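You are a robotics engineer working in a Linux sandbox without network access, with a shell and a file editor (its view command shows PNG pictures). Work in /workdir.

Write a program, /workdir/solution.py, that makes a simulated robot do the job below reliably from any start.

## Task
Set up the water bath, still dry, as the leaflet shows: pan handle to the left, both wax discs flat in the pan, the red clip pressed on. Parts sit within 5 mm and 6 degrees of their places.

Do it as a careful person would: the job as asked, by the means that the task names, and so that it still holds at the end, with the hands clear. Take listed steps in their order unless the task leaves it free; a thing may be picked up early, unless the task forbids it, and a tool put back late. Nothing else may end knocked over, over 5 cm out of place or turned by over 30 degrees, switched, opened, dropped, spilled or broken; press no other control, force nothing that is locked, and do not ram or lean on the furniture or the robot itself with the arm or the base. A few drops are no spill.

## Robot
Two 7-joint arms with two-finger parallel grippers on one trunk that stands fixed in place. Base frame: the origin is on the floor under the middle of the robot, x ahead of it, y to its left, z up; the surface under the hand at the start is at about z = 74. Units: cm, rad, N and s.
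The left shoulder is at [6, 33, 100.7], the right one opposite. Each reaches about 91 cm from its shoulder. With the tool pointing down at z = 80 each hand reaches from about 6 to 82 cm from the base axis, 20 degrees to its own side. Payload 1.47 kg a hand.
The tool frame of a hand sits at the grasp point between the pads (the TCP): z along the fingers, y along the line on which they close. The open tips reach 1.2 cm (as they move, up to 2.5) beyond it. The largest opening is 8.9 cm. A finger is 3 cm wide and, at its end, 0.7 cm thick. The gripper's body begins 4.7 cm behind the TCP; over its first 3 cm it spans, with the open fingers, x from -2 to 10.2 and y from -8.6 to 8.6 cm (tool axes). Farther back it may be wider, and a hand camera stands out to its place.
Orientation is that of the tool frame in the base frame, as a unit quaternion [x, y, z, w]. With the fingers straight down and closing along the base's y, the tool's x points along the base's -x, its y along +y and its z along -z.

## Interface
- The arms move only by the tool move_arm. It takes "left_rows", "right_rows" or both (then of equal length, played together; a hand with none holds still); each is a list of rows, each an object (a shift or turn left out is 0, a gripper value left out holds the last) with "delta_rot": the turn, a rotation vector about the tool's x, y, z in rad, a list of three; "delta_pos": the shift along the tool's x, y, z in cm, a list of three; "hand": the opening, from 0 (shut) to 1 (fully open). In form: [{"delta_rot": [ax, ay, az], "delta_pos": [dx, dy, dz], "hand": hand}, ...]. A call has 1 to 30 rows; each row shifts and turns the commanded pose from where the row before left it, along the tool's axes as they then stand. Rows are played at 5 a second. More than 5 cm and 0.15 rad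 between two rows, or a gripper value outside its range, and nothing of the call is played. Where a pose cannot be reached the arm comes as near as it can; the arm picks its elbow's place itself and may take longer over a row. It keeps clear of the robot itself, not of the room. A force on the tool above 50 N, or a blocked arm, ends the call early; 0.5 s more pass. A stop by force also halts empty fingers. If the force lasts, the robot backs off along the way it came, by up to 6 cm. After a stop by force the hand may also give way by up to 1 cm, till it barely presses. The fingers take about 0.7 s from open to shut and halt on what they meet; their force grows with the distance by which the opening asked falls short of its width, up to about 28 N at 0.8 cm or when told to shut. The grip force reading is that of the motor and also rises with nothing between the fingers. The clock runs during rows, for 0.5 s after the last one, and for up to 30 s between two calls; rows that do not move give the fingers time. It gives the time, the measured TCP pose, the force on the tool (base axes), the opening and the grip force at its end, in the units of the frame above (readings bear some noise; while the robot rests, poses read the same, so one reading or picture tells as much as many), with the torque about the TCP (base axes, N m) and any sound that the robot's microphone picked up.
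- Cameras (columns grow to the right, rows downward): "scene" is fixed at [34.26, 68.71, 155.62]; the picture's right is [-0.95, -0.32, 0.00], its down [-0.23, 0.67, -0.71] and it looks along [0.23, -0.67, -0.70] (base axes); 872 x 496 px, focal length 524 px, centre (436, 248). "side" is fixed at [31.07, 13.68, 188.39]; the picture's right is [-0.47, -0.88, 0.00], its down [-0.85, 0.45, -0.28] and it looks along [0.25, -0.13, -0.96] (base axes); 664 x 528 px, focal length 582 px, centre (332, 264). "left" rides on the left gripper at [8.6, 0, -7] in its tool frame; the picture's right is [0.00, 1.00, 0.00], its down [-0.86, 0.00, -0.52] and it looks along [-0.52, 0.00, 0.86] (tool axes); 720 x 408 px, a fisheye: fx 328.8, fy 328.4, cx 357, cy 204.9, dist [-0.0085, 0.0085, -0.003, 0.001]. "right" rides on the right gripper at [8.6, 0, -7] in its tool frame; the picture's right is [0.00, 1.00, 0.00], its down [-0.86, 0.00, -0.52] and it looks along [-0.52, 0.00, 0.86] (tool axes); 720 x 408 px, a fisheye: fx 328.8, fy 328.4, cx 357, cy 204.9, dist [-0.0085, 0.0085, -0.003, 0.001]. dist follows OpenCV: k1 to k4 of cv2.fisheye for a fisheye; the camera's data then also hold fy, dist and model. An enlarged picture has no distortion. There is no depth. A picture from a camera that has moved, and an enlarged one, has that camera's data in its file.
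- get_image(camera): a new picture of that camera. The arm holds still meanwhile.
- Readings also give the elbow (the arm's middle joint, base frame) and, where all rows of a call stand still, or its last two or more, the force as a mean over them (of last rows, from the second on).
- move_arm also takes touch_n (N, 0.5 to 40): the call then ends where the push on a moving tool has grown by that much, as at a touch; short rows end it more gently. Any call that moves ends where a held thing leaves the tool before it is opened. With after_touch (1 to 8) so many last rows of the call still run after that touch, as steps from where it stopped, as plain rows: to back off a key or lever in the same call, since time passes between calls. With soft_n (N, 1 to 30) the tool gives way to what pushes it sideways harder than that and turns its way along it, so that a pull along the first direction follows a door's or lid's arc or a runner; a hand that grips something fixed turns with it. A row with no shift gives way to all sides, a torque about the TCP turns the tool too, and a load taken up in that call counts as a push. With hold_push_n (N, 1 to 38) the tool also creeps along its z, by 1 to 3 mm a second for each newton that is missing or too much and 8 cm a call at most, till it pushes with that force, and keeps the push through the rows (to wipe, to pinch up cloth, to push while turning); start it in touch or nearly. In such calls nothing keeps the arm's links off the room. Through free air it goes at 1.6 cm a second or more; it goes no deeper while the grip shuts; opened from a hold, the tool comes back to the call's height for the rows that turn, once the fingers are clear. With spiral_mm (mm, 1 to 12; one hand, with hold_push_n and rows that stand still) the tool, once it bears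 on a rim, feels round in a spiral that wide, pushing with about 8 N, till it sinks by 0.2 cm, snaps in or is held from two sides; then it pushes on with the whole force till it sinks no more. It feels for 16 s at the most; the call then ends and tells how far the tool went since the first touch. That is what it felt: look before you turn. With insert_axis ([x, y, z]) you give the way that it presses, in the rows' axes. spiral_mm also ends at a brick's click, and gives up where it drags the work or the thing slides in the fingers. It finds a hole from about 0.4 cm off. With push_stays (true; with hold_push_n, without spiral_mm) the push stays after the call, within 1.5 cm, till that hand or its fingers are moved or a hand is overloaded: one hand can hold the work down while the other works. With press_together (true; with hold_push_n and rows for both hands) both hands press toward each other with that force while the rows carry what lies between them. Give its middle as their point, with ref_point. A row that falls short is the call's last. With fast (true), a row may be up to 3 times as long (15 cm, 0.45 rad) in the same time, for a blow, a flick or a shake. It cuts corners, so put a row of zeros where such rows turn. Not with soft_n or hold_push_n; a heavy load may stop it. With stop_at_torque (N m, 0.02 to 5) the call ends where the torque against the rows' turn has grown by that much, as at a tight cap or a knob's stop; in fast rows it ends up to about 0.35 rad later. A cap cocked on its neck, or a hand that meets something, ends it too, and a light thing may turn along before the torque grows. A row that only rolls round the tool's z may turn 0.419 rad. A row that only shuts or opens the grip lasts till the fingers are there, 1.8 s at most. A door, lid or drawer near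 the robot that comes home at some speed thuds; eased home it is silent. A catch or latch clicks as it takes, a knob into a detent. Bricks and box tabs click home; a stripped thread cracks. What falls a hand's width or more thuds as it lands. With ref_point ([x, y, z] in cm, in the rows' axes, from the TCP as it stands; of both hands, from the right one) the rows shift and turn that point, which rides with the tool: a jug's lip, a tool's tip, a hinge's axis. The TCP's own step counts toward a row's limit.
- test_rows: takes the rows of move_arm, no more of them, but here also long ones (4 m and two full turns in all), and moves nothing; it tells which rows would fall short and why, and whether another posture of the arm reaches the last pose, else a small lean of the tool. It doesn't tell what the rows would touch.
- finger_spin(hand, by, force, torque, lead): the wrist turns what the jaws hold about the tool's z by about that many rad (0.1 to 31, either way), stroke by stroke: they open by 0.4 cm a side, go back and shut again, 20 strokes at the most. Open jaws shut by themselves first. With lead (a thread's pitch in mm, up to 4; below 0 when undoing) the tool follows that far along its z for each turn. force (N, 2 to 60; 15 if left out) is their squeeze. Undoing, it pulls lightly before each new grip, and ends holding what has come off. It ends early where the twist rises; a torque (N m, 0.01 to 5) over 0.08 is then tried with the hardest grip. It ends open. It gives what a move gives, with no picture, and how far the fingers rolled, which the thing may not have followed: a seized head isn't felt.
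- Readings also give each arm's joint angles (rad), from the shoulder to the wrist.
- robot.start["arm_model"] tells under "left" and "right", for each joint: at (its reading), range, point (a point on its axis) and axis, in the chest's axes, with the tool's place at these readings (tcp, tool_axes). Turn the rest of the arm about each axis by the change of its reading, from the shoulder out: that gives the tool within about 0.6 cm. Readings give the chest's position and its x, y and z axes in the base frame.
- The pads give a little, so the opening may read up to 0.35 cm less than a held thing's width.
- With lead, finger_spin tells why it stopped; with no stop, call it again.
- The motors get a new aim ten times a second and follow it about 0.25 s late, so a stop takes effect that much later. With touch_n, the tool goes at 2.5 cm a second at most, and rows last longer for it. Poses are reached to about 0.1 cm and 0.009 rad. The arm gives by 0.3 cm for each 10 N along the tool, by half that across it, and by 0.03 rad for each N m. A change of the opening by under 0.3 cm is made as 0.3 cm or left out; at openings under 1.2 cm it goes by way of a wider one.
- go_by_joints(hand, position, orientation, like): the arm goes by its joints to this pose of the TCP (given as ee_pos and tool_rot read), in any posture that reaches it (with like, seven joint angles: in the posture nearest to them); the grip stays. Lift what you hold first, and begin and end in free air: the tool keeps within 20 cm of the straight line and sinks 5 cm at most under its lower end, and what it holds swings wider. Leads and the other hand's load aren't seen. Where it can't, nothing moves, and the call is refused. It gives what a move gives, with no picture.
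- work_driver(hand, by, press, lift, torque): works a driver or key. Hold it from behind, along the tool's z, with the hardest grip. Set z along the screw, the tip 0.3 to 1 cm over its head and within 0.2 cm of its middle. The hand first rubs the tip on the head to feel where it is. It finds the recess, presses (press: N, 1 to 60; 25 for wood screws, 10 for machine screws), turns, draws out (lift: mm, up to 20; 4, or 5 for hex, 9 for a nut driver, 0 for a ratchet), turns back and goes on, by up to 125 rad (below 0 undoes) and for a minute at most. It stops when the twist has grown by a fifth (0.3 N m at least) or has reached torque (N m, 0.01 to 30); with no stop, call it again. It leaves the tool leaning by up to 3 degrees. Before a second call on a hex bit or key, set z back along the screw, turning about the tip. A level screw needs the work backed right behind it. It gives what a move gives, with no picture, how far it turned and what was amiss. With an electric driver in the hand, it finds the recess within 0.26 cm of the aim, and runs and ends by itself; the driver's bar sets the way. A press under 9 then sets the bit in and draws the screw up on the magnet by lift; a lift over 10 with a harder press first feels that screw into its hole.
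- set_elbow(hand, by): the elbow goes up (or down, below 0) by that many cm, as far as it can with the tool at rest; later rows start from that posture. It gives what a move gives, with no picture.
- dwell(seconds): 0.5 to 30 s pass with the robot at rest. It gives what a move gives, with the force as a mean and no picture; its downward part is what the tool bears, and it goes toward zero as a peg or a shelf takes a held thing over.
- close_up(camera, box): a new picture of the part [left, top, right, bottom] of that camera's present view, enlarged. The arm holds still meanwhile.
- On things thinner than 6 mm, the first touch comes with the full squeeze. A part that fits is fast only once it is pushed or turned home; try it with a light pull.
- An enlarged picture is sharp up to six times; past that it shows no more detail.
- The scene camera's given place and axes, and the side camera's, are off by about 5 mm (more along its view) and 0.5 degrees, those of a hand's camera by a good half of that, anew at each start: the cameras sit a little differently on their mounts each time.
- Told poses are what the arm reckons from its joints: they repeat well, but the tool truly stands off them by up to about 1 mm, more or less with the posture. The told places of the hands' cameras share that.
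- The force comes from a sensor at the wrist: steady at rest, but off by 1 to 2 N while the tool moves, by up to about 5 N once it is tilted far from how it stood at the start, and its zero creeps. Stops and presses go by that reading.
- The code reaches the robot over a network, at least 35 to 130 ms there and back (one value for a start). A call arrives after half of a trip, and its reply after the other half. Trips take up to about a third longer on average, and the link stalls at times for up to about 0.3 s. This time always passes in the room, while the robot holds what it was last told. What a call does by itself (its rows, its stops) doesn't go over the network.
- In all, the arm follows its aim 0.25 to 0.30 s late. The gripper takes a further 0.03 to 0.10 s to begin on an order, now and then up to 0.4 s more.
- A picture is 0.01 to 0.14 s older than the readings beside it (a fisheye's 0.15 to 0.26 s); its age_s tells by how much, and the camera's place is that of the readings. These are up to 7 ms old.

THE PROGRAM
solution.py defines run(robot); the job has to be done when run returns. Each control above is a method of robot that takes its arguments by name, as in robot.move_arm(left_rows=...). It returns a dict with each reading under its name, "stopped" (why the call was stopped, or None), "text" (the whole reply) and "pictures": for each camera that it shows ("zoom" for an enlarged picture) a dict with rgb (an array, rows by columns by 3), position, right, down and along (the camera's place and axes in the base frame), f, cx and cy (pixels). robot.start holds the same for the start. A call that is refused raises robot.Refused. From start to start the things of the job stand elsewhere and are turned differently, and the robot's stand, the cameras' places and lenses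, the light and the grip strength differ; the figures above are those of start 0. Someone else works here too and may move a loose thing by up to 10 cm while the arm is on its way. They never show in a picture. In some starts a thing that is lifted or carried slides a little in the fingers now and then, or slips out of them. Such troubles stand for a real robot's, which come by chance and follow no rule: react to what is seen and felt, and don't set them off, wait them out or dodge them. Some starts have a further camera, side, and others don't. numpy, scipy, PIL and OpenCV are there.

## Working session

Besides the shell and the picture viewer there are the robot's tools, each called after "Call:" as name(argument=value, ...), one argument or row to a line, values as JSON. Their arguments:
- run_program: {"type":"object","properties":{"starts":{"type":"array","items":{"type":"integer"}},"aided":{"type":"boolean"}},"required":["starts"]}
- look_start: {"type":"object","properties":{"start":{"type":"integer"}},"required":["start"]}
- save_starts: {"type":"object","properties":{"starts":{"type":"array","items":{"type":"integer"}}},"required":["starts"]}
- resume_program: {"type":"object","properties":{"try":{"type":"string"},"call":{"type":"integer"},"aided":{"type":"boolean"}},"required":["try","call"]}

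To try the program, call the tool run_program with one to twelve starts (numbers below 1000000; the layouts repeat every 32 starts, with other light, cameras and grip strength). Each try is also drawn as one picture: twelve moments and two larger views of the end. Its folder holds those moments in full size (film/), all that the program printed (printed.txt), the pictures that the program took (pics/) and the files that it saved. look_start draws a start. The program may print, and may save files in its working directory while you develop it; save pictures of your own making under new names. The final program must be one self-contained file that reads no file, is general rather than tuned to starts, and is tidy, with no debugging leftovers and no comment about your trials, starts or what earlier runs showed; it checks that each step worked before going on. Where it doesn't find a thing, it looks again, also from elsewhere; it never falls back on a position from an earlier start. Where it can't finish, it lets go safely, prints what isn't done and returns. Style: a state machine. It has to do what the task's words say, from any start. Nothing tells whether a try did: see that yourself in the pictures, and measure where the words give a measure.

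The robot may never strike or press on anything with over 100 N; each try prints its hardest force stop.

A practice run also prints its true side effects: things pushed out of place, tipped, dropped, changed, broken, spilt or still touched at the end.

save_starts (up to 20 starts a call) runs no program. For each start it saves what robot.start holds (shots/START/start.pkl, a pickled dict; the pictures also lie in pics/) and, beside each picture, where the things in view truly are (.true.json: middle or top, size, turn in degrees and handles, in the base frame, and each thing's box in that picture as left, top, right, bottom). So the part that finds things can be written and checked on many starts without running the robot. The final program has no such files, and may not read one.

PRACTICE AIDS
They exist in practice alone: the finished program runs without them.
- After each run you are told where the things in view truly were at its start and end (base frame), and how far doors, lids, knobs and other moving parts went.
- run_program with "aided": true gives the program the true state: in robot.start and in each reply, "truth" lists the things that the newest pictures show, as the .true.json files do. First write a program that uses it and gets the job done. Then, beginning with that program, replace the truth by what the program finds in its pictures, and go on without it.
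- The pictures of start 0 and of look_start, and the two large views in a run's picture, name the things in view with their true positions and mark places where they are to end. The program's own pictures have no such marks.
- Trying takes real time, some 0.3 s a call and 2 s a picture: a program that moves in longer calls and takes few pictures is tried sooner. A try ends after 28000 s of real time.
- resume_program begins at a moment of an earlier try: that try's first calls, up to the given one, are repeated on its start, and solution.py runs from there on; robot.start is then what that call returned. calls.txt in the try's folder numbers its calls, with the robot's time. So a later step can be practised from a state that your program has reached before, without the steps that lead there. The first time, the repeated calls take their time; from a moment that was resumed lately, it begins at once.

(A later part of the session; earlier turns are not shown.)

```bash
cd /workdir; cat src/20_shapes.py src/30_edges.py
```

```text
# ---------------------------------------------------------------------------------------------
# The things and the hand.  A part's origin is the middle of its foot.  In the finished bath all
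# parts have the warmer's axes: x to the robot's right, y away from it.
# ---------------------------------------------------------------------------------------------

PLATE_TOP, BOARD_THICKNESS = 5.75, 1.3
TAB_X, TAB_TOP = 4.635, 10.2
SLOT_X, EYE_X, CLIP_TOP = 0.962, -0.83, 2.2
STEM_LENGTH = 7.6

WARMER = Shape([Tube(0, 6.43, 4.9, PLATE_TOP - 0.1, rims="ot", sides=False),
                box(both(7.47), both(7.47), (0.53, 4.92), "outline", bevel=0.5),
                box((2.4, 4.5), (-8.8, -7.4), (1.4, 3.5), "none")], 0.5)
BOARD = Shape([box(both(38), (-17, 15), (-BOARD_THICKNESS, 0))], 1.0)
TABLE = Shape([box(both(90), (-21, 60), (-9, -BOARD_THICKNESS), "none")])
BLOCK = Shape([box((12, 15), (8, 11), (0, 4.6))], 0.2)
PEG = Shape([box((14.35, 14.65), (0.8, 2.2), (0, 1.9))], 0.1)


def leaflet_shape(half_width, height=26.5):
    """The leaning leaflet; its origin is the middle of its front lower edge."""
    depth = 0.71 * height
    face = [(x, y, z) for x in both(half_width) for y, z in ((0, 0), (depth, height))]
    return Shape([Hull(face + [(x, depth + 1, 0) for x in both(half_width)], "outline")], 1.0)


LEAFLET = leaflet_shape(21)

POT = Shape([Tube(6.9, 7.16, 5.7, 5.92, rims="ot it", sides=False),
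             Tube(6.9, 7.05, 0.5, 5.7, rims=""),
             Tube(0, 6.9, 0, 0.25, rims="", sides=False)]
            + [box(both(1.54), (s * 7.0, s * 8.73), (3.75, 5.1), "outline", bevel=0.15)
               for s in both(1)], 0.5)
TRIVET = Shape([Tube(2.575, 3.79, 0, 1.62)]
               + [box((3.5, 6.5), both(0.27), (0, 1.6), yaw=k * 120 * DEG) for k in range(3)], 0.3)
COLLAR = Shape([Tube(4.58, 7.6, 0.8, 1.04, rims="ot it", sides=False),
                Tube(6.2, 6.7, 0, 0.8, rims="", sides=False)]
               + [Tube(0, 0.78, 1.04, 2.72, at=(0, s * 6.4), rims="ot") for s in both(1)], 0.4,
               marks=[Tube(4.39, 5, 0.75, 1, rims="ib", sides=False)])
PAN = Shape([Tube(4.23, 4.485, 8.2, 8.41, rims="ot it", sides=False),
             Tube(4.1, 4.21, 0.3, 8.2, rims=""),
             Tube(0, 4.1, 0, 0.22, rims="", sides=False),
             Hull(np.vstack([box_corners((4.487, 4.783), both(0.68), (7.86, TAB_TOP - 0.18)),
                             box_corners((4.487, 4.783), both(0.5), (TAB_TOP,))])),
             box((-14.45, -5.83), both(0.87), (7.14, 8.51), "outline", bevel=0.25),
             box((-6, -4.3), both(0.59), (7.75, 7.98))], 0.25,
            marks=[Tube(3.93, 5, 0.27, 1, rims="ib", sides=False)])
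DISC = Shape([Tube(0, 2.59, 0, 1.6, rims="", sides=False)], 0.3,
             marks=[Tube(0, 2.585, 0.1, 1.53)])
CLIP = Shape([box((0.274, 1.65), both(1.18), (0, CLIP_TOP)),
              prism([(x, s * y) for x, y in ((0.32, 0.8), (-1.23, 0.8), (-1.63, 0.4))
                     for s in both(1)], 1.03, CLIP_TOP + 0.03)], 0.12,
             marks=[Tube(0, 0.47, 1, CLIP_TOP + 0.03, at=(EYE_X, 0), rims="ot", sides=False)])
THERMOMETER = Shape([Tube(0, 1.89, 0, 1.22), Tube(0, 0.42, -0.8, 0.02, rims=""),
                     Tube(0, 0.14, 0.5 - STEM_LENGTH, -0.5, rims=""),
                     Hull(np.vstack([0.14 * ring_points(12) + (0.5 - STEM_LENGTH) * EZ,
                                     [-STEM_LENGTH * EZ]]), "outline")], 0.2)

FULL_GAP, PAD_HALF_WIDTH = 8.9, 1.55
CAMERA_MOUNT = pose((8.625, 0, -7.09), turn(-31.144 * DEG * EY) @ turn(90 * DEG * EZ))
HAND_BODY = Hull(np.vstack([box_corners(both(2.3), both(5.05), (-4.7,)),
                            box_corners(both(3.8), both(5.05), (-16,))]), "none")
WRIST = [box((-5.8, -3.3), both(1.6), (-12, -8.2), "none"),
         Hull(apply(CAMERA_MOUNT, box_corners(both(1.5), both(1.5), (-2.9, 0.2))), "none"),
         Hull(np.vstack([box_corners((3, 4), both(0.7), (-13.2, -11.6)),
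                         box_corners((8.5, 10), both(0.7), (-10, -8.2))]), "none"),
         Tube(0, 4.8, -21, -15, rims="", sides=False),
         prism(10 * ring_points(8)[:, :2], -30, -20, "none")]


def finger_reach(gap):
    """How far the fingertips stand beyond the TCP at an opening."""
    return np.sqrt(5.5 ** 2 - (gap / 2 - 0.9) ** 2) - 3.04


def finger_solids(gap, side):
    y, tip = gap / 2, finger_reach(gap)

    def slab(half_outline, y0, y1):
        return Hull([(s * x, side * (y + dy), tip - depth) for x, depth in half_outline
                     for s in both(1) for dy in (y0, y1)], "outline")

    def link(joints, radius, half_width, shows):
        return Hull([(x, side * (cy + a), cz + b) for x in both(half_width) for cy, cz in joints
                     for a, b, _ in radius * ring_points(12)], shows)

    pivot = (y + 2.6, tip - 6.05)
    inner_pivot = (y + 1.09, tip - 4.58)
    swing = unit(np.subtract(pivot, (3.5, -9.09)))
    knuckle = pivot + 1.6 * swing[::-1] * [1, -1] - 0.5 * swing
    return [slab([(1.57, 3.99), (1.57, 0.37), (1.46, 0.11), (1.2, 0)], 0.2, 0.69),
            slab([(1.545, 3.86), (1.545, 0.33), (1.3, 0.09)], 0.01, 0.2),
            slab([(0.73, 4.2), (0.73, 1.38), (0.63, 1.01), (0.37, 0.75), (0, 0.65)], 0.69, 1.4),
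            link([inner_pivot, (2, -7.59)], 0.6, 1.32, "outline"),
            link([inner_pivot, pivot], 0.68, 0.9, "none"),
            link([pivot, knuckle, (4.5, -9.09)], 0.7, 0.7, "none")]


@lru_cache(maxsize=None)
def _hand_shape(gap, whole):
    return Shape(finger_solids(gap, 1) + finger_solids(gap, -1) + [HAND_BODY] + WRIST * whole, 0.15)


def fingers_shape(gap):
    """What the hand's own camera can see of it."""
    return _hand_shape(round(float(gap), 2), False)


def hand_shape(gap):
    """All that must keep clear of things."""
    return _hand_shape(round(float(gap), 1), True)


# ---------------------------------------------------------------------------------------------
# Fitting shapes to pictures
# ---------------------------------------------------------------------------------------------

class View:
    """An undistorted picture, the pose of its camera and what is known to stand in its way."""

    def __init__(self, picture, camera, covers=()):
        self.f, self.centre = picture["f"], np.array([picture["cx"], picture["cy"]]) - 0.5
        self.camera, self.covers = camera, list(covers)
        self.rgb = picture["rgb"]
        self.size = np.array(self.rgb.shape[1::-1])
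        self.smooth = cv2.GaussianBlur(self.rgb.astype(np.float32), (0, 0), 0.8)

    @property
    def eye(self):
        return self.camera[:3, 3]

    def project(self, points):
        """Pixels and depths of points of the base frame."""
        local = (points - self.eye) @ self.camera[:3, :3]
        depth = np.maximum(local[..., 2], 1e-3)
        return self.centre + self.f * local[..., :2] / depth[..., None], depth

    def rays(self, pixels):
        flat = (np.asarray(pixels, float) - self.centre) / self.f
        local = np.concatenate([flat, np.ones(flat.shape[:-1] + (1,))], axis=-1)
        return unit(local @ self.camera[:3, :3].T)

    def on_level(self, pixels, z):
        rays = self.rays(pixels)
        return self.eye + rays * ((z - self.eye[2]) / np.minimum(rays[..., 2:], -1e-3))

    def holds(self, pixels, border=3):
        return np.all((pixels > border) & (pixels < self.size - 1 - border), axis=-1)

    def sees(self, points, others=()):
        """Which points lie in the picture with nothing in front of them."""
        seen = self.holds(self.project(points)[0])
        for shape, T in itertools.chain(self.covers, others):
            back = inverse(T)
            seen[seen] = ~shape.blocks(apply(back, points[seen]), apply(back, self.eye), 0.05)
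        return seen


def sample(image, pixels):
    pixels = pixels.astype(np.float32)
    return cv2.remap(image, pixels[..., 0], pixels[..., 1], cv2.INTER_LINEAR,
                     borderMode=cv2.BORDER_REPLICATE)


def facing_edges(shape, eye):
    """Indices of the edge samples of a shape that show from a point of its own frame."""
    edges = shape.edges
    sight = unit(eye - edges[:, :3])
    front_a = np.sum(sight * edges[:, 6:9], axis=1) > 0
    front_b = np.sum(sight * edges[:, 9:12], axis=1) > 0
    end_on = np.abs(np.sum(sight * edges[:, 3:6], axis=1)) > 0.97
    index = np.flatnonzero(((front_a != front_b) | (front_a & (edges[:, 12] > 0))) & ~end_on)
    return index[~shape.blocks(edges[index, :3], eye, -0.02)]


def visible_edges(shape, T, view, others=()):
    """Indices of the edge samples of a shape at pose T that show in a view."""
    index = facing_edges(shape, apply(inverse(T), view.eye))
    return index[view.sees(apply(T, shape.edges[index, :3]), others)]


def project_edges(edges, T, view):
    """Points, pixels, the edges' normals in the picture, and depths."""
    points = apply(T, edges[:, :3])
    pixels, depth = view.project(points)
    ahead = view.project(points + 0.01 * edges[:, 3:6] @ T[:3, :3].T)[0]
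    along = unit(ahead - pixels)
    return points, pixels, along[:, ::-1] * [-1, 1], depth


def find_steps(view, pixels, normals, reach):
    """Steps of colour along each normal: their offsets in pixels and weights from 0 to 1."""
    offsets = np.arange(-reach - 2, reach + 3)
    along = normals[:, ::-1] * [1, -1]
    line = pixels[:, None] + offsets[None, :, None] * normals[:, None]
    profile = sum(sample(view.smooth, line + k * along[:, None]) for k in (-3, -1.5, 0, 1.5, 3)) / 5
    rise = profile[:, 2:] - profile[:, :-2]
    slope = np.linalg.norm(rise, axis=2)
    contrast = np.linalg.norm(rise[:, 1:-1] / (profile[:, 2:-2] + 25), axis=2)
    before, here, after = slope[:, :-2], slope[:, 1:-1], slope[:, 2:]
    peak = (here > before) & (here >= after)
    where = offsets[2:-2] + 0.5 * (before - after) / np.minimum(before - 2 * here + after, -1e-6)
    weight = np.where(peak, contrast ** 2 / (contrast ** 2 + 0.09 ** 2), 0)
    return np.where(peak, where, 0), weight


def pixel_rates(view, points, normals, depth, about):
    """How far each edge moves along its normal for a shift and a turn about a point."""
    flat = (view.project(points)[0] - view.centre) / view.f
    local = np.column_stack([normals, -np.sum(normals * flat, axis=1)]) * (view.f / depth)[:, None]
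    rate = local @ view.camera[:3, :3].T
    return np.hstack([rate, np.cross(points - about, rate)])


def match(where, weight, shift, sigma):
    """For each sample, the miss to the steps near it and how much to trust that."""
    miss = where - shift[:, None]
    near = weight * np.exp(-0.5 * (miss / sigma[:, None]) ** 2)
    total = near.sum(axis=1)
    return (near * miss).sum(axis=1) / (total + 1e-9), total / (total + 0.15), near.max(axis=1)


FREE = np.diag([1, 1, 1, 5, 5, 5.0])
LEVEL = np.diag([1, 1, 1, 1e8, 1e8, 5.0])
SLIDING = np.diag([1, 1, 1e6, 1e8, 1e8, 5.0])


@dataclass
class Fit:
    pose: np.ndarray
    score: float = 0.0
    count: int = 0
    scores: list = field(default_factory=list)
    spread: float = np.inf


def fit_shape(shape, start, views, others=(), blur=(0.4, 0.2, 0.1, 0.05, 0.03), hold=None):
    """Move a shape from `start` till its edges lie on those of the views.  `blur` lists the
    shrinking search widths in cm; `hold` is a 6 x 6 stiffness that ties the pose to `start`."""
    T = start
    about = apply(start, shape.centre)
    hold = FREE if hold is None else hold
    normal = hold
    for width in blur:
        batches = []
        for view in views:
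            index = visible_edges(shape, T, view, others)
            if len(index) >= 5:
                points, pixels, normals, depth = project_edges(shape.edges[index], T, view)
                sigma = np.maximum(width * view.f / depth, 0.9)
                steps = find_steps(view, pixels, normals, int(min(3 * sigma.max() + 1, 70)))
                batches.append((pixel_rates(view, points, normals, depth, about), sigma, *steps))
        if not batches:
            return Fit(T)
        moved = T @ inverse(start)
        gone = np.concatenate([apply(moved, about) - about, rotvec(moved[:3, :3])])
        step = np.zeros(6)
        for _ in range(7):
            normal, right = hold.astype(float), -hold @ (gone + step)
            for rates, sigma, where, weight in batches:
                miss, trust, _ = match(where, weight, rates @ step, sigma)
                weighted = rates.T * (0.25 * trust / sigma ** 2)
                normal, right = normal + weighted @ rates, right + weighted @ miss
            step = step + 1.4 * np.linalg.solve(normal, right)
        T = nudged(T, step, about)
    fit = rate_shape(shape, T, views, others)
    fit.spread = np.sqrt(np.linalg.eigvalsh(np.linalg.inv(normal)[:3, :3])[-1])
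    return fit


def rate_shape(shape, T, views, others=(), width=0.04):
    """The share of a shape's visible edges that the views bear out."""
    fit, total = Fit(T), 0.0
    for view in views:
        index = visible_edges(shape, T, view, others)
        if len(index) < 5:
            fit.scores.append(np.nan)
            continue
        _, pixels, normals, depth = project_edges(shape.edges[index], T, view)
        sigma = np.maximum(width * view.f / depth, 1.0)
        steps = find_steps(view, pixels, normals, int(min(3 * sigma.max() + 1, 70)))
        support = match(*steps, np.zeros(len(index)), sigma)[2]
        fit.scores.append(support.mean())
        fit.count += len(index)
        total += support.sum()
    fit.score = total / max(fit.count, 1)
    return fit
```

```bash
cd /workdir; cat src/40_search.py src/50_arm.py
```

```text
# ---------------------------------------------------------------------------------------------
# Searching for things
# ---------------------------------------------------------------------------------------------

LEAST_WORTH, SURE_WORTH = 0.46, 0.56
DIRECTIONS = 6
TEAL, RED, MAROON, GREY, NOT_GREY = DIRECTIONS + np.arange(5)


def ramp(value, zero, one):
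    return np.clip((value - zero) / (one - zero), 0, 1)


def colour_shares(image):
    """How much each pixel is of each colour."""
    r, g, b = np.moveaxis(image + 2, -1, 0)
    grey = ramp(np.minimum(np.minimum(r, g), b) / np.maximum(np.maximum(r, g), b), 0.6, 0.78)
    return [ramp(np.minimum(g, b) / r, 1.2, 1.55), ramp(g / r, 0.62, 0.52),
            ramp(g / r, 0.82, 0.72) * ramp(b / g, 0.7, 0.8), grey, 1 - grey]


def edge_shares(image):
    """How strong an edge each pixel has, for each direction."""
    dx, dy = (cv2.Sobel(image, cv2.CV_32F, *order) / (4 * (image + 25)) for order in ((1, 0), (0, 1)))
    plain, skew = np.sum(dx * dx - dy * dy, axis=2), np.sum(2 * dx * dy, axis=2)
    power, normal = np.hypot(plain, skew), np.arctan2(skew, plain) / 2
    strength = power / (power + 0.2 ** 2)
    off = [np.abs(wrap(normal - k * np.pi / DIRECTIONS, np.pi)) for k in range(DIRECTIONS)]
    return [cv2.dilate(strength * ramp(angle, 32 * DEG, 17 * DEG), np.ones((3, 3))) for angle in off]


class Evidence:
    """Edges and colours that several views agree on, as maps of level slices through a box."""

    CELL, SLICE = 0.25, 0.4

    def __init__(self, views, low, high):
        self.low, self.size = np.array(low), (np.subtract(high, low)[:2] / self.CELL).astype(int)
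        self.sheets = [self._sheet(view, np.array(high)) for view in views]
        self.slices = {}

    def _scale(self, eye, z):
        return (eye[2] - self.low[2]) / max(eye[2] - z, 0.4 * (eye[2] - self.low[2]))

    def _sheet(self, view, high):
        """A view's maps on the floor of the box; higher slices are these, scaled about the eye."""
        foot, corners = view.eye[:2], np.array([self.low[:2], high[:2]])
        corners = np.vstack([corners, foot + (corners - foot) * self._scale(view.eye, high[2])])
        first = np.maximum(corners.min(axis=0), foot - 60)
        size = ((np.minimum(corners.max(axis=0), foot + 60) - first).clip(1) + 1).astype(int)

        def floor(per_cm):
            x, y = np.meshgrid(*[first[k] + (np.arange(size[k] * per_cm) + 0.5) / per_cm for k in (0, 1)])
            return np.stack([x, y, np.full_like(x, self.low[2])], axis=-1)

        image = sample(view.smooth, view.project(floor(8))[0])
        seen = view.sees(floor(1).reshape(-1, 3)).reshape(size[::-1]).astype(np.float32)
        maps = edge_shares(image) + colour_shares(image) + [np.ones(image.shape[:2])]
        cells = tuple((size / self.CELL).astype(int))
        seen = cv2.resize(cv2.erode(seen, np.ones((2, 2))), cells)
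        return view.eye, first, [seen * cv2.resize(m.astype(np.float32), cells, interpolation=cv2.INTER_AREA)
                                 for m in maps]

    def slice(self, index):
        if index not in self.slices:
            total = 0
            for eye, first, maps in self.sheets:
                scale = self._scale(eye, self.low[2] + index * self.SLICE)
                origin = (eye[:2] + (self.low[:2] - eye[:2]) * scale - first) / self.CELL - 0.5
                warp = np.column_stack([scale * np.eye(2), origin])
                total = total + np.array([cv2.warpAffine(
                    m, warp, tuple(self.size), flags=cv2.INTER_LINEAR | cv2.WARP_INVERSE_MAP) for m in maps])
            self.slices[index] = total[:-1] / (total[-1] + 0.15)
        return self.slices[index]

    def _cells(self, points):
        return np.rint(points / [self.CELL, self.CELL, self.SLICE]).astype(int)

    def sweep(self, template, z):
        """A template's score at each cell of the level z."""
        points, channels, weights = template
        score, (w, h) = np.zeros(self.size[::-1], np.float32), self.size
        for (x, y, level), channel, weight in zip(self._cells(points + (z - self.low[2]) * EZ), channels, weights):
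            part = score[max(-y, 0):h - max(y, 0), max(-x, 0):w - max(x, 0)]
            part += float(weight) * self.slice(level)[channel, max(y, 0):h + min(y, 0), max(x, 0):w + min(x, 0)]
        return score

    def score(self, template, place):
        points, channels, weights = template
        return sum(weight * self.slice(level)[channel, y, x]
                   for (x, y, level), channel, weight in zip(self._cells(points + place - self.low), channels, weights)
                   if 0 <= x < self.size[0] and 0 <= y < self.size[1])

    def place(self, row, column, z):
        return np.array([self.low[0] + column * self.CELL, self.low[1] + row * self.CELL, z])


@dataclass(eq=False)
class Looks:
    """How to search for a thing.  Its `core` is swept in each of the `stances`; where that is
    only its round part, the `spins` about its axis are tried at the best places.  `paint` lists
    (colour, points that lie behind it)."""
    shape: Shape
    stances: list
    paint: list
    core: Shape = None
    spins: tuple = (0.0,)
    spun_paint: tuple = ()
    odd_stances: tuple = ()

    def template(self, R, whole):
        """Points about the thing's origin as it shows from above, with their maps and weights."""
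        shape = self.shape if whole or self.core is None else self.core
        edges = shape.edges[facing_edges(shape, shape.centre + 500 * R[2])]
        edges = edges[np.unique(np.linspace(0, len(edges) - 1, 200 if whole else 64).astype(int))]
        along = edges[:, 3:6] @ R.T
        channels = np.rint(np.arctan2(along[:, 0], -along[:, 1]) * DIRECTIONS / np.pi) % DIRECTIONS
        points, weights = [edges[:, :3]], np.full(len(edges), 0.65 / len(edges))
        paint = list(self.paint) + list(self.spun_paint) * whole
        for colour, spots in paint:
            points.append(spots)
            channels = np.append(channels, [colour] * len(spots))
            weights = np.append(weights, [0.35 / len(paint) / len(spots)] * len(spots))
        return np.vstack(points) @ R.T, channels.astype(int), weights

    def painted(self, T, views, others):
        """The share of the thing's colour that the views bear out."""
        share = 1.0
        for colour, spots in self.paint + list(self.spun_paint):
            spots = apply(T, spots)
            seen = np.vstack([sample(view.smooth, view.project(spots)[0][None])[0, view.sees(spots, others)]
                              for view in views])
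            if len(seen) and colour != NOT_GREY:
                share = min(share, colour_shares(seen)[colour - DIRECTIONS].mean())
        return share


def candidates(looks, evidence, grounds, stances, count):
    """Rough poses, best first, of a thing whose lowest point lies at one of the `grounds`."""
    best = np.zeros(evidence.size[::-1], np.float32)
    which, tried = np.zeros(best.shape, int), []
    core = looks.core or looks.shape
    for R in stances:
        template = looks.template(R, False)
        for ground in grounds:
            z = ground - (core.outline @ R[2]).min()
            score = evidence.sweep(template, z)
            which[score > best] = len(tried)
            np.maximum(best, score, out=best)
            tried.append((R, z))
    for _ in range(count):
        row, column = np.unravel_index(best.argmax(), best.shape)
        R, z = tried[which[row, column]]
        place = evidence.place(row, column, z)
        spun = [R @ turn(spin * EZ) for spin in looks.spins]
        if len(spun) > 1:
            R = max(spun, key=lambda S: evidence.score(looks.template(S, True), place))
        yield pose(place, R)
        cv2.circle(best, (int(column), int(row)), int(0.5 * core.radius / evidence.CELL), 0, -1)


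def overlaps(shape, T, others):
    """Whether a shape at pose T would share its room with another thing."""
    return any(separation(T, place)[0] < 0.8 for other, place in others if other is shape) \
        or clearance(shape, T, others, 0) < -0.6


def search(looks, views, evidence, grounds, others, hold=None):
    """The best fit of a thing in some views, or None."""
    best, best_worth = None, LEAST_WORTH
    for stances in (looks.stances, looks.odd_stances):
        for T in candidates(looks, evidence, grounds, stances, 4) if stances else ():
            fit = fit_shape(looks.shape, T, views, others, (0.35, 0.25, 0.15, 0.1), hold)
            worth = fit.score * np.sqrt(looks.painted(fit.pose, views, others))
            if worth > best_worth and fit.count > 30 and not overlaps(looks.shape, fit.pose, others):
                best, best_worth = fit, worth
        if best_worth > SURE_WORTH:
            break
    return best


def yaws(count, period=2 * np.pi):
    return np.arange(count) * period / count


def leaning(degrees, count):
    """Stances of a round thing whose axis leans by so many degrees, in `count` directions."""
    return [turn(yaw * EZ) @ turn(d * DEG * EY) for d in degrees for yaw in yaws(count if d % 180 else 1)]


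def spots_along(a, b, count):
    return np.linspace(a, b, count)


def spots_round(radius, z):
    return radius * ring_points(8) + z * EZ


def round_part(shape, solids):
    return Shape(shape.solids[:solids], shape.spacing)


CLIP_FALLS = [turn(a * DEG * axis) for a, axis in ((90, EX), (-90, EX), (180, EX), (90, EY), (-28, EY))]

WARMER_LOOKS = Looks(WARMER, [np.eye(3)], [(GREY, spots_round(4, 5.6))], round_part(WARMER, 1),
                     yaws(30, np.pi / 2) - 0.75 * np.pi)
LEAFLET_LOOKS = Looks(LEAFLET, [turn(yaw * DEG * EZ) for yaw in range(-120, -59, 2)],
                      [(GREY, spots_along((-20, 0.7, 1), (20, 0.7, 1), 9)),
                       (NOT_GREY, spots_along((-20, -1, 0), (20, -1, 0), 9))]
                      + [(NOT_GREY, spots_along((x, 0, 0), (x, 3.5, 5), 3)) for x in both(22)],
                      leaflet_shape(21, 7))
POT_LOOKS = Looks(POT, leaning((0, 7), 8), [(GREY, spots_round(4.5, 5.5))], round_part(POT, 3),
                  yaws(30, np.pi), odd_stances=leaning((16, 28), 12))
TRIVET_LOOKS = Looks(TRIVET, leaning((0, 12), 8), [(GREY, spots_round(3.2, 1.2))], round_part(TRIVET, 1),
                     yaws(30, 2 * np.pi / 3), odd_stances=leaning((25, 40, 55), 12))
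COLLAR_LOOKS = Looks(COLLAR, leaning((0, 7), 8), [(GREY, spots_round(5.3, 1))], round_part(COLLAR, 2),
                     yaws(36, np.pi), odd_stances=leaning((15, 25, 35), 12))
PAN_LOOKS = Looks(PAN, leaning((0, 10), 8), [(GREY, spots_round(2.5, 7.5))], round_part(PAN, 3), yaws(72),
                  [(MAROON, spots_along((-13.5, 0, 7.9), (-6.5, 0, 7.9), 8))],
                  leaning((22, 34, 46, 58, 72, 88), 24))
DISC_LOOKS = Looks(DISC, leaning((0, 27), 8), [(TEAL, spots_round(1.9, 0.9))],
                   odd_stances=leaning((55, 88), 16))
CLIP_LOOKS = Looks(CLIP, [turn(yaw * EZ) for yaw in yaws(24)],
                   [(RED, np.array([(0.9, -0.8, 1.6), (0.9, 0.8, 1.6), (0.9, 0, 0.6), (1.3, 0, 1.8),
                                    (0, -0.4, 1.7), (0, 0.4, 1.7), (-1.4, 0, 1.7)]))],
                   odd_stances=[turn(yaw * EZ) @ R for R in CLIP_FALLS for yaw in yaws(24)])
THERMOMETER_LOOKS = Looks(THERMOMETER, leaning((90,), 90),
                          [(GREY, spots_along((0, 0, -6.8), (0, 0, -0.5), 8)), (GREY, spots_round(1, 0.6))]
                          + [(NOT_GREY, spots_along((0, y, -7), (0, y, -2), 5)) for y in both(0.8)],
                          odd_stances=leaning((180,), 1) + leaning((66, 77), 72))


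# ---------------------------------------------------------------------------------------------
# Arms
# ---------------------------------------------------------------------------------------------

class Trouble(Exception):
    """A step did not go as planned."""


def tool_down(yaw, lean=0.0):
    """Fingers down and the camera on the side `yaw`, then leant so that they point that way."""
    return turn(yaw * EZ) @ turn(-lean * EY) @ np.diag([1.0, -1, -1])


class Chain:
    """An arm's joints, to tell beforehand what it can reach.  All works on stacks of poses."""

    SPARE, LEAST_ELBOW_BEND, MOST_FOREARM_ROLL, LEAST_WRIST_BEND = 0.22, 0.78, 2.0, 0.25

    def __init__(self, model, chest, tool):
        self.rest, self.tool = np.array(model["at"]), tool
        self.points = apply(chest, model["point"])
        self.axes = unit(model["axis"]) @ chest[:3, :3].T
        self.low, self.high = np.transpose(np.add(model["range"], [self.SPARE, -self.SPARE]))
        self.low[3:6] = self.LEAST_ELBOW_BEND, -self.MOST_FOREARM_ROLL, self.LEAST_WRIST_BEND
        self.high[4] = self.MOST_FOREARM_ROLL

    def forward(self, joints):
        """Tool poses, and the joints' axes and points."""
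        R, p = np.tile(np.eye(3), (len(joints), 1, 1)), np.zeros((len(joints), 3))
        axes, points = [], []
        for axis, point, angle in zip(self.axes, self.points, (joints - self.rest).T):
            axes.append(R @ axis)
            points.append(R @ point + p)
            R = R @ turn(np.outer(angle, axis))
            p = points[-1] - R @ point
        moved = np.tile(np.eye(4), (len(joints), 1, 1))
        moved[:, :3, :3], moved[:, :3, 3] = R, p
        return moved @ self.tool, np.stack(axes, axis=1), np.stack(points, axis=1)

    def solve(self, targets, seed=None, slack=0.2):
        """Joint angles for tool poses, and which of the poses are in easy reach."""
        targets = np.asarray(targets)
        joints = self._guess(targets) if seed is None else np.array(seed, float)
        for _ in range(18):
            tools, axes, points = self.forward(joints)
            twist = rotvec(targets[:, :3, :3] @ tools[:, :3, :3].transpose(0, 2, 1))
            miss = np.hstack([targets[:, :3, 3] - tools[:, :3, 3], 25 * twist])
            rates = np.concatenate([np.cross(axes, tools[:, None, :3, 3] - points), 25 * axes], 2)
            ease = -joints * [0, 0, 0.3, 0, 0.05, 0, 0]
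            rest = miss - np.einsum("nj,njk->nk", ease, rates)
            pull = np.linalg.solve(rates.transpose(0, 2, 1) @ rates + np.eye(6), rest[..., None])
            step = ease + (rates @ pull)[..., 0]
            joints += step / np.maximum(1, np.abs(step).max(axis=1, keepdims=True) / 0.5)
            joints[:, :6] = np.clip(joints[:, :6], self.low[:6], self.high[:6])
        if seed is None:
            joints[:, 6] = wrap(joints[:, 6])
        return joints, (np.linalg.norm(miss, axis=1) < slack) & (np.abs(joints[:, 6]) < self.high[6] + slack / 10)

    def _guess(self, targets):
        wrist = targets[:, :3, 3] - 25 * targets[:, :3, 2] - self.points[0]
        joints = np.tile([0, 0.2, 0, 1.8, 0, 1.2, 0], (len(targets), 1)).astype(float)
        joints[:, 0] = np.arctan2(wrist[:, 1], wrist[:, 0]) * self.axes[0, 2]
        tools, axes, _ = self.forward(joints)
        twist = rotvec(targets[:, :3, :3] @ tools[:, :3, :3].transpose(0, 2, 1))
        joints[:, 6] = np.sum(twist * axes[:, 6], axis=1)
        return joints

    def strain(self, joints):
        """A cost for postures near the limits of reach."""
        return (3 * np.maximum(1.15 - joints[:, 3], 0) + 2 * np.maximum(np.abs(joints[:, 6]) - 2.4, 0)
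                + 0.5 * np.maximum(np.abs(joints[:, 4]) - 0.9, 0) + 2 * np.maximum(0.6 - joints[:, 5], 0))


class Arm:
    """One arm with its readings and its camera."""

    def __init__(self, robot, side):
        self.robot, self.side, self.reading = robot, side, robot.start
        chest = pose(robot.start["chest position"], np.transpose(robot.start["chest axes"]))
        self.chain = Chain(robot.start["arm_model"][side], chest, self.tool)
        self.outward = np.sign(self.chain.points[0, 1])
        self.aim = self.tool
        self.lens = robot.start["pictures"][side]
        self.camera_error = np.eye(4)

    def read(self, name):
        return np.array(self.reading[f"{self.side}_{name}"], float)

    @property
    def tool(self):
        return pose(self.read("ee_pos"), Rotation.from_quat(self.read("tool_rot")).as_matrix())

    @property
    def gap(self):
        return float(self.read("finger_gap"))

    @property
    def joints(self):
        return self.read("joint angles")

    def rows_to(self, targets, step, turn_step):
        """Rows that lead the commanded pose through the targets, with the pose after each."""
        rows, poses, last = [], [], self.aim
        for target in targets:
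            distance, angle = separation(last, target)
            count, first = int(max(distance / step, angle / turn_step)) + 1, last
            for k in range(1, count + 1):
                poses.append(blend(first, target, k / count))
                change, last = inverse(last) @ poses[-1], poses[-1]
                rows.append({"delta_pos": change[:3, 3].tolist(),
                             "delta_rot": rotvec(change[:3, :3]).tolist()})
        return rows, poses

    def play(self, rows, **options):
        self.reading = self.robot.move_arm(**{self.side + "_rows": rows}, **options)
        return self.reading["stopped"]

    def move(self, targets, step=3.5, turn_step=0.13, gap=None, **options):
        """Go through the target poses.  Returns why the arm stopped early, or None."""
        rows, poses = self.rows_to(targets, step, turn_step)
        if gap is not None:
            rows[0]["hand"] = float(np.clip(gap / FULL_GAP, 0, 1))
        for first in range(0, len(rows), 30):
            stopped = self.play(rows[first:first + 30], **options)
            self.aim = self.tool if stopped else poses[first:first + 30][-1]
            if stopped:
                return stopped
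        return None

    def set_gap(self, gap):
        self.play([{"hand": float(np.clip(gap / FULL_GAP, 0, 1))}])

    def rest(self, seconds=0.5):
        self.reading = self.robot.dwell(seconds=seconds)

    def go_by_joints(self, target):
        joints = self.chain.solve([target])[0][0]
        self.reading = self.robot.go_by_joints(
            hand=self.side, position=target[:3, 3].tolist(),
            orientation=Rotation.from_matrix(target[:3, :3]).as_quat().tolist(),
            like=joints.tolist())
        self.aim = target

    def look(self, points=None):
        """A close-up of some points of the base frame, or of the middle of the camera's view."""
        size = np.array(self.lens["rgb"].shape[1::-1])
        middle, half = size / 2, size[1] / 2
        if points is not None:
            local = apply(inverse(self.tool @ CAMERA_MOUNT), points)
            spread = self.lens["f"] * angle_between(local, EZ)[:, None] * unit(local[:, :2])
            pixels = np.clip(spread + [self.lens["cx"], self.lens["cy"]], 0, size)
            half = np.clip(np.ptp(pixels, axis=0).max() / 2 + 10, 40, half)
            middle = np.clip((pixels.min(axis=0) + pixels.max(axis=0)) / 2, half, size - half)
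        corners = np.concatenate([middle - half, middle + half])
        picture = self.robot.close_up(camera=self.side, box=[int(c) for c in corners])["pictures"]["zoom"]
        axes = np.transpose([picture[name] for name in ("right", "down", "along")])
        told = pose(picture["position"], Rotation.from_matrix(axes).as_matrix())
        return View(picture, told @ self.camera_error,
                    [(fingers_shape(self.gap), told @ inverse(CAMERA_MOUNT))])
```

```bash
cd /workdir; cat dev/lib.py dev/build.py dev/rec.py dev/x_survey.py dev/t6.py dev/t8.py dev/tools.py dev/mont.py; ls runs runs/008_start0 shots | head -80
```

```text
import sys; sys.path.insert(0,'/workdir/dev')
from tools import *
from mont import mont
import time,json
exec(load())
np.set_printoptions(precision=3,suppress=True,linewidth=170)
def told(p): return pose(p['position'],Rotation.from_matrix(np.array([p['right'],p['down'],p['along']]).T).as_matrix())
def mkview(e,err=None):
    T=told(e['pic']); return View(e['pic'],T@(np.eye(4) if err is None else err[e['cam']]),[(fingers_shape(e['state'][e['cam']+'_finger_gap']),T@inverse(CAMERA_MOUNT))])
def overlay(v,items,others=(),crop=True,out=600,pad=30):
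    px=[]
    for sh,T in items:
        i=visible_edges(sh,T,v,others); px.append(project_edges(sh.edges[i],T,v)[1])
    px=np.vstack(px)
    lo,hi=(px.min(0)-pad,px.max(0)+pad) if crop and len(px) else (np.zeros(2),v.size)
    k=out/max(hi-lo); M=np.array([[k,0,-k*lo[0]],[0,k,-k*lo[1]]])
    im=cv2.warpAffine(v.rgb,M,(out,out),flags=cv2.INTER_CUBIC); im=np.clip(im*1.3,0,255).astype(np.uint8)
    for u in (px-lo)*k: cv2.circle(im,(int(u[0]*16),int(u[1]*16)),16,(0,255,0),-1,cv2.LINE_AA,4)
    return im
def vec(T): return np.r_[T[:3,3],rotvec(T[:3,:3])/DEG]
def calib(e):
    v=mkview(e); sh,T=v.covers.pop(); 
    f=fit_shape(sh,T,[v],blur=(.3,.2,.1,.05,.03,.02,.015),hold=np.diag([10,10,10,4e4,4e4,4e4]))
    return inverse(v.camera)@T@inverse(f.pose)@v.camera,f
def survey(k,run='008'):
    log=pickle.load(open(f'/workdir/runs/{run}_start{k}/log.pkl','rb'))
    err={e['cam']:calib(e)[0] for e in log if e['tag']=='fingers'}
    truth={(t['name'],tuple(t['centre'])):t for e in log for t in e['truth'] or []}
    tr={}
    for (n,c),t in truth.items():
        if not any(np.linalg.norm(np.subtract(c,u['centre']))<1 for u in tr.get(n,[])): tr.setdefault(n,[]).append(t)
    return [mkview(e,err) for e in log if e['tag']=='survey'],[mkview(e,err) for e in log if e['tag']=='leaflet'],tr
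import sys; sys.path.insert(0,'/workdir/dev')
from tools import load
parts=sys.argv[1].split(',') if len(sys.argv)>1 and sys.argv[1]!='all' else None
s=load(parts)
for f in sys.argv[2:]: s+='\n'+open(f).read()
open('/workdir/solution.py','w').write(s); compile(s,'solution.py','exec')
import pickle
np.set_printoptions(precision=3,suppress=True,linewidth=170)
class Rec:
    def __init__(s,r): s._r=r; s.start=r.start; s.Refused=r.Refused; s.log=[]; s.last=dict(r.start); s.tag=''; s.truth={}
    def __getattr__(s,n):
        f=getattr(s._r,n)
        def g(**k):
            r=f(**k)
            if n=='close_up':
                s.log.append(dict(tag=s.tag,cam=k['camera'],pic=r['pictures']['zoom'],state={a:b for a,b in s.last.items() if a not in('pictures','text','arm_model','truth')},truth=r.get('truth')))
            elif n!='test_rows': s.last.update(r)
            return r
        return g
    def save(s): pickle.dump(s.log,open('log.pkl','wb'))
def run(robot):
    robot=Rec(robot)
    arms=[Arm(robot,s) for s in('left','right')]
    for a in arms: a.go_by_joints(pose([38,48*a.outward,110],tool_down(0)))
    for a in arms:
        o=a.outward
        robot.tag='survey'
        for y in(40,13):
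            a.move([pose([58,y*o,115],tool_down(0,22*DEG))]); a.rest(); a.look()
        robot.tag='leaflet'
        a.move([pose([60,13*o,117],tool_down(-10*o*DEG,48*DEG))]); a.rest(); a.look()
        robot.tag='fingers'
        for g in(6.5,3):
            a.set_gap(g); a.rest(); a.look(apply(a.tool,box_corners(both(1.6),both(g/2+1.6),(-2.5,finger_reach(g)))))
        a.move([pose([38,48*o,110],tool_down(0))],gap=8.9)
    if abs(robot.start['left_ee_pos'][0]-38.17)<.02:
        a=arms[1]; T=pose([62.5,-22.7,84],tool_down(70*DEG)); a.move([shifted(T,15*EZ),T]); robot.tag='step'
        def rep(tag):
            a.rest(); v=a.look(apply(pose([62.5,-22.7,75.3]),box_corners(both(2),both(2),(0,2)))); C=v.camera@inverse(CAMERA_MOUNT)
            robot.log[-1]['aim']=a.aim
        rep('arrive')
        for ax in(EX,EY):
            for k in list(range(1,7))+list(range(5,-1,-1)):
                a.move([shifted(T,ax*.04*k)]); rep(f'{ax} {k}')
        a.move([shifted(T,15*EZ)])
    robot.save()
from lib import *
L=[('enamel pot',POT_LOOKS),('trivet',TRIVET_LOOKS),('steam collar',COLLAR_LOOKS),('melting pan',PAN_LOOKS),('wax disc',DISC_LOOKS),('wax disc',DISC_LOOKS),('thermometer clip',CLIP_LOOKS),('dial thermometer',THERMOMETER_LOOKS)]
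ims=[];W0={}
for k in map(int,sys.argv[1:]):
    V,_,tr=survey(k); t0=time.time()
    ev=Evidence(V,(36,-62,72),(100,62,88))
    W=search(WARMER_LOOKS,V,ev,np.arange(77,83.1,.8),[]).pose; W=pose(W[:3,3],turn(heading(W)*EZ)); z=W[2,3]; oth=[(WARMER,W),(BLOCK,W)]
    lf=search(LEAFLET_LOOKS,V,ev,[z-1.3],[],SLIDING); out=[f'leaf {lf.score:.2f} {vec(inverse(W)@lf.pose)[[0,1,5]].round(0)}' if lf else 'NOLEAF']
    if lf: oth.append((LEAFLET,lf.pose))
    for sh in(BLOCK,PEG): out.append(str((inverse(W)@fit_shape(sh,W,V,blur=(.2,.1,.05),hold=np.diag([1,1,1e6,1e8,1e8,1e8])).pose)[:2,3].round(2)))
    P=[]
    for n,lk in L:
        f=search(lk,V,ev,(z,z-1.3),oth)
        if not f: out.append(n+' NONE'); P.append(None); continue
        c=(lk.shape.outline.min(0)+lk.shape.outline.max(0))/2; e=min(np.linalg.norm(apply(f.pose@pose(R=turn(EZ*a*120*DEG)),c)-t['centre']) for t in tr[n] for a in range(3))
        out.append(f"{n.split()[-1][:4]} {f.score:.2f}/{lk.painted(f.pose,V,oth):.1f}"+(f' ERR{e:.1f}' if e>.45 else '')); oth.append((lk.shape,f.pose)); P.append(f.pose)
    W0[k]=(W,lf.pose if lf else None,P)
    print(k,f'{time.time()-t0:.1f}s',' '.join(out))
pickle.dump(W0,open('tmp/worlds.pkl','wb'))
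from lib import *
WS=pickle.load(open('tmp/worlds.pkl','rb')); ims=[]
for k in(4,6,7):
    V,L,tr=survey(k); W=WS[k][0]; z=W[2,3]; lk=LEAFLET_LOOKS
    ev=Evidence(V,(36,-62,72),(100,62,88))
    for i,T in enumerate(candidates(lk,ev,[z-1.3],lk.stances,3)):
        f=fit_shape(lk.shape,T,V,[],(.35,.25,.15,.1),SLIDING); print(k,vec(inverse(W)@T)[[0,1,5]],vec(inverse(W)@f.pose)[[0,1,5]],f.score,lk.painted(f.pose,V,[]))
        if i==0: ims.append((k,overlay(L[0],[(LEAFLET,f.pose)])))
mont(ims,'tmp/a.png',sz=500)
import sys,glob,pickle,os
def load(parts=None):
    src=''.join(open(f).read() for f in sorted(glob.glob('/workdir/src/*.py')) if parts is None or os.path.basename(f)[:2] in parts)
    return src
import pickle,sys,numpy as np,cv2
def mont(ims,out,cols=3,sz=600):
    L=[]
    for t,im in ims:
        h,w=im.shape[:2]; k=sz/max(h,w)
        im=cv2.resize(im,(int(w*k),int(h*k)),interpolation=cv2.INTER_AREA)[:,:,::-1]
        c=np.zeros((sz,sz,3),np.uint8); c[:im.shape[0],:im.shape[1]]=im
        cv2.putText(c,str(t),(5,20),0,0.6,(255,255,255),2);L.append(c)
    while len(L)%cols: L.append(L[0]*0)
    cv2.imwrite(out,np.vstack([np.hstack(L[i:i+cols]) for i in range(0,len(L),cols)]))
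if __name__=='__main__':
    log=pickle.load(open(sys.argv[1],'rb'))
    for tag in set(e['tag'] for e in log):
        mont([(i,e['pic']['rgb']) for i,e in enumerate(log) if e['tag']==tag][:6],f'tmp/m_{tag}.png')
runs:
001_start0
003_start0
004_start0
005_start0
006_start0
007_start0
008_start0
008_start1
008_start10
008_start11
008_start2
008_start3
008_start4
008_start5
008_start6
008_start7
008_start8
008_start9

runs/008_start0:
calls.txt
film
film.png
log.pkl
pics
printed.txt
solution.py

shots:
0
1
10
11
2
3
4
5
6
7
8
9
```

View /workdir/start0/pics/000_scene.png

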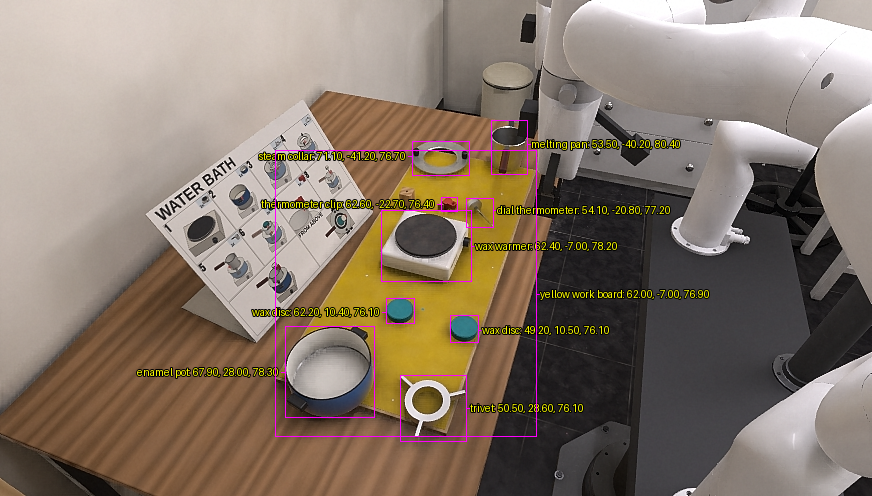

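```bash
cd /workdir; ls tmp pics runs/001_start0/pics runs/003_start0/pics | head -120; cat start0/pics/000_scene.true.json 2>/dev/null | head -50; ls shots/0 shots/0/pics
```

```text
pics:

runs/001_start0/pics:
000_left.json
000_left.png
000_right.json
000_right.png
000_scene.json
000_scene.png
000_side.json
000_side.png
001_zoom.json
001_zoom.png
002_zoom.json
002_zoom.png
003_zoom.json
003_zoom.png
004_zoom.json
004_zoom.png
005_zoom.json
005_zoom.png
006_zoom.json
006_zoom.png
007_zoom.json
007_zoom.png
008_zoom.json
008_zoom.png
009_zoom.json
009_zoom.png

runs/003_start0/pics:
000_left.json
000_left.png
000_right.json
000_right.png
000_scene.json
000_scene.png
000_side.json
000_side.png
008_zoom.json
008_zoom.png
009_zoom.json
009_zoom.png
011_zoom.json
011_zoom.png
013_zoom.json
013_zoom.png
014_left.json
014_left.png
015_zoom.json
015_zoom.png

tmp:
a.png
ba0.pkl
ba1.pkl
leaf.png
m_block.png
m_clip.png
m_collar.png
m_disc.png
m_fingleft.png
m_fingleftz.png
m_fingright.png
m_fingrightz.png
m_grip.png
m_held.png
m_heldz.png
m_pan.png
m_pot.png
m_scene0.png
m_scene1.png
m_side0.png
m_side1.png
m_tab.png
m_thermo.png
m_trivet.png
m_under.png
m_warmer.png
m_x.png
worlds.pkl
shots/0:
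pics
start.pkl

shots/0/pics:
000_left.json
000_left.png
000_left.true.json
000_right.json
000_right.png
000_right.true.json
000_scene.json
000_scene.png
000_scene.true.json
000_side.json
000_side.png
000_side.true.json
```

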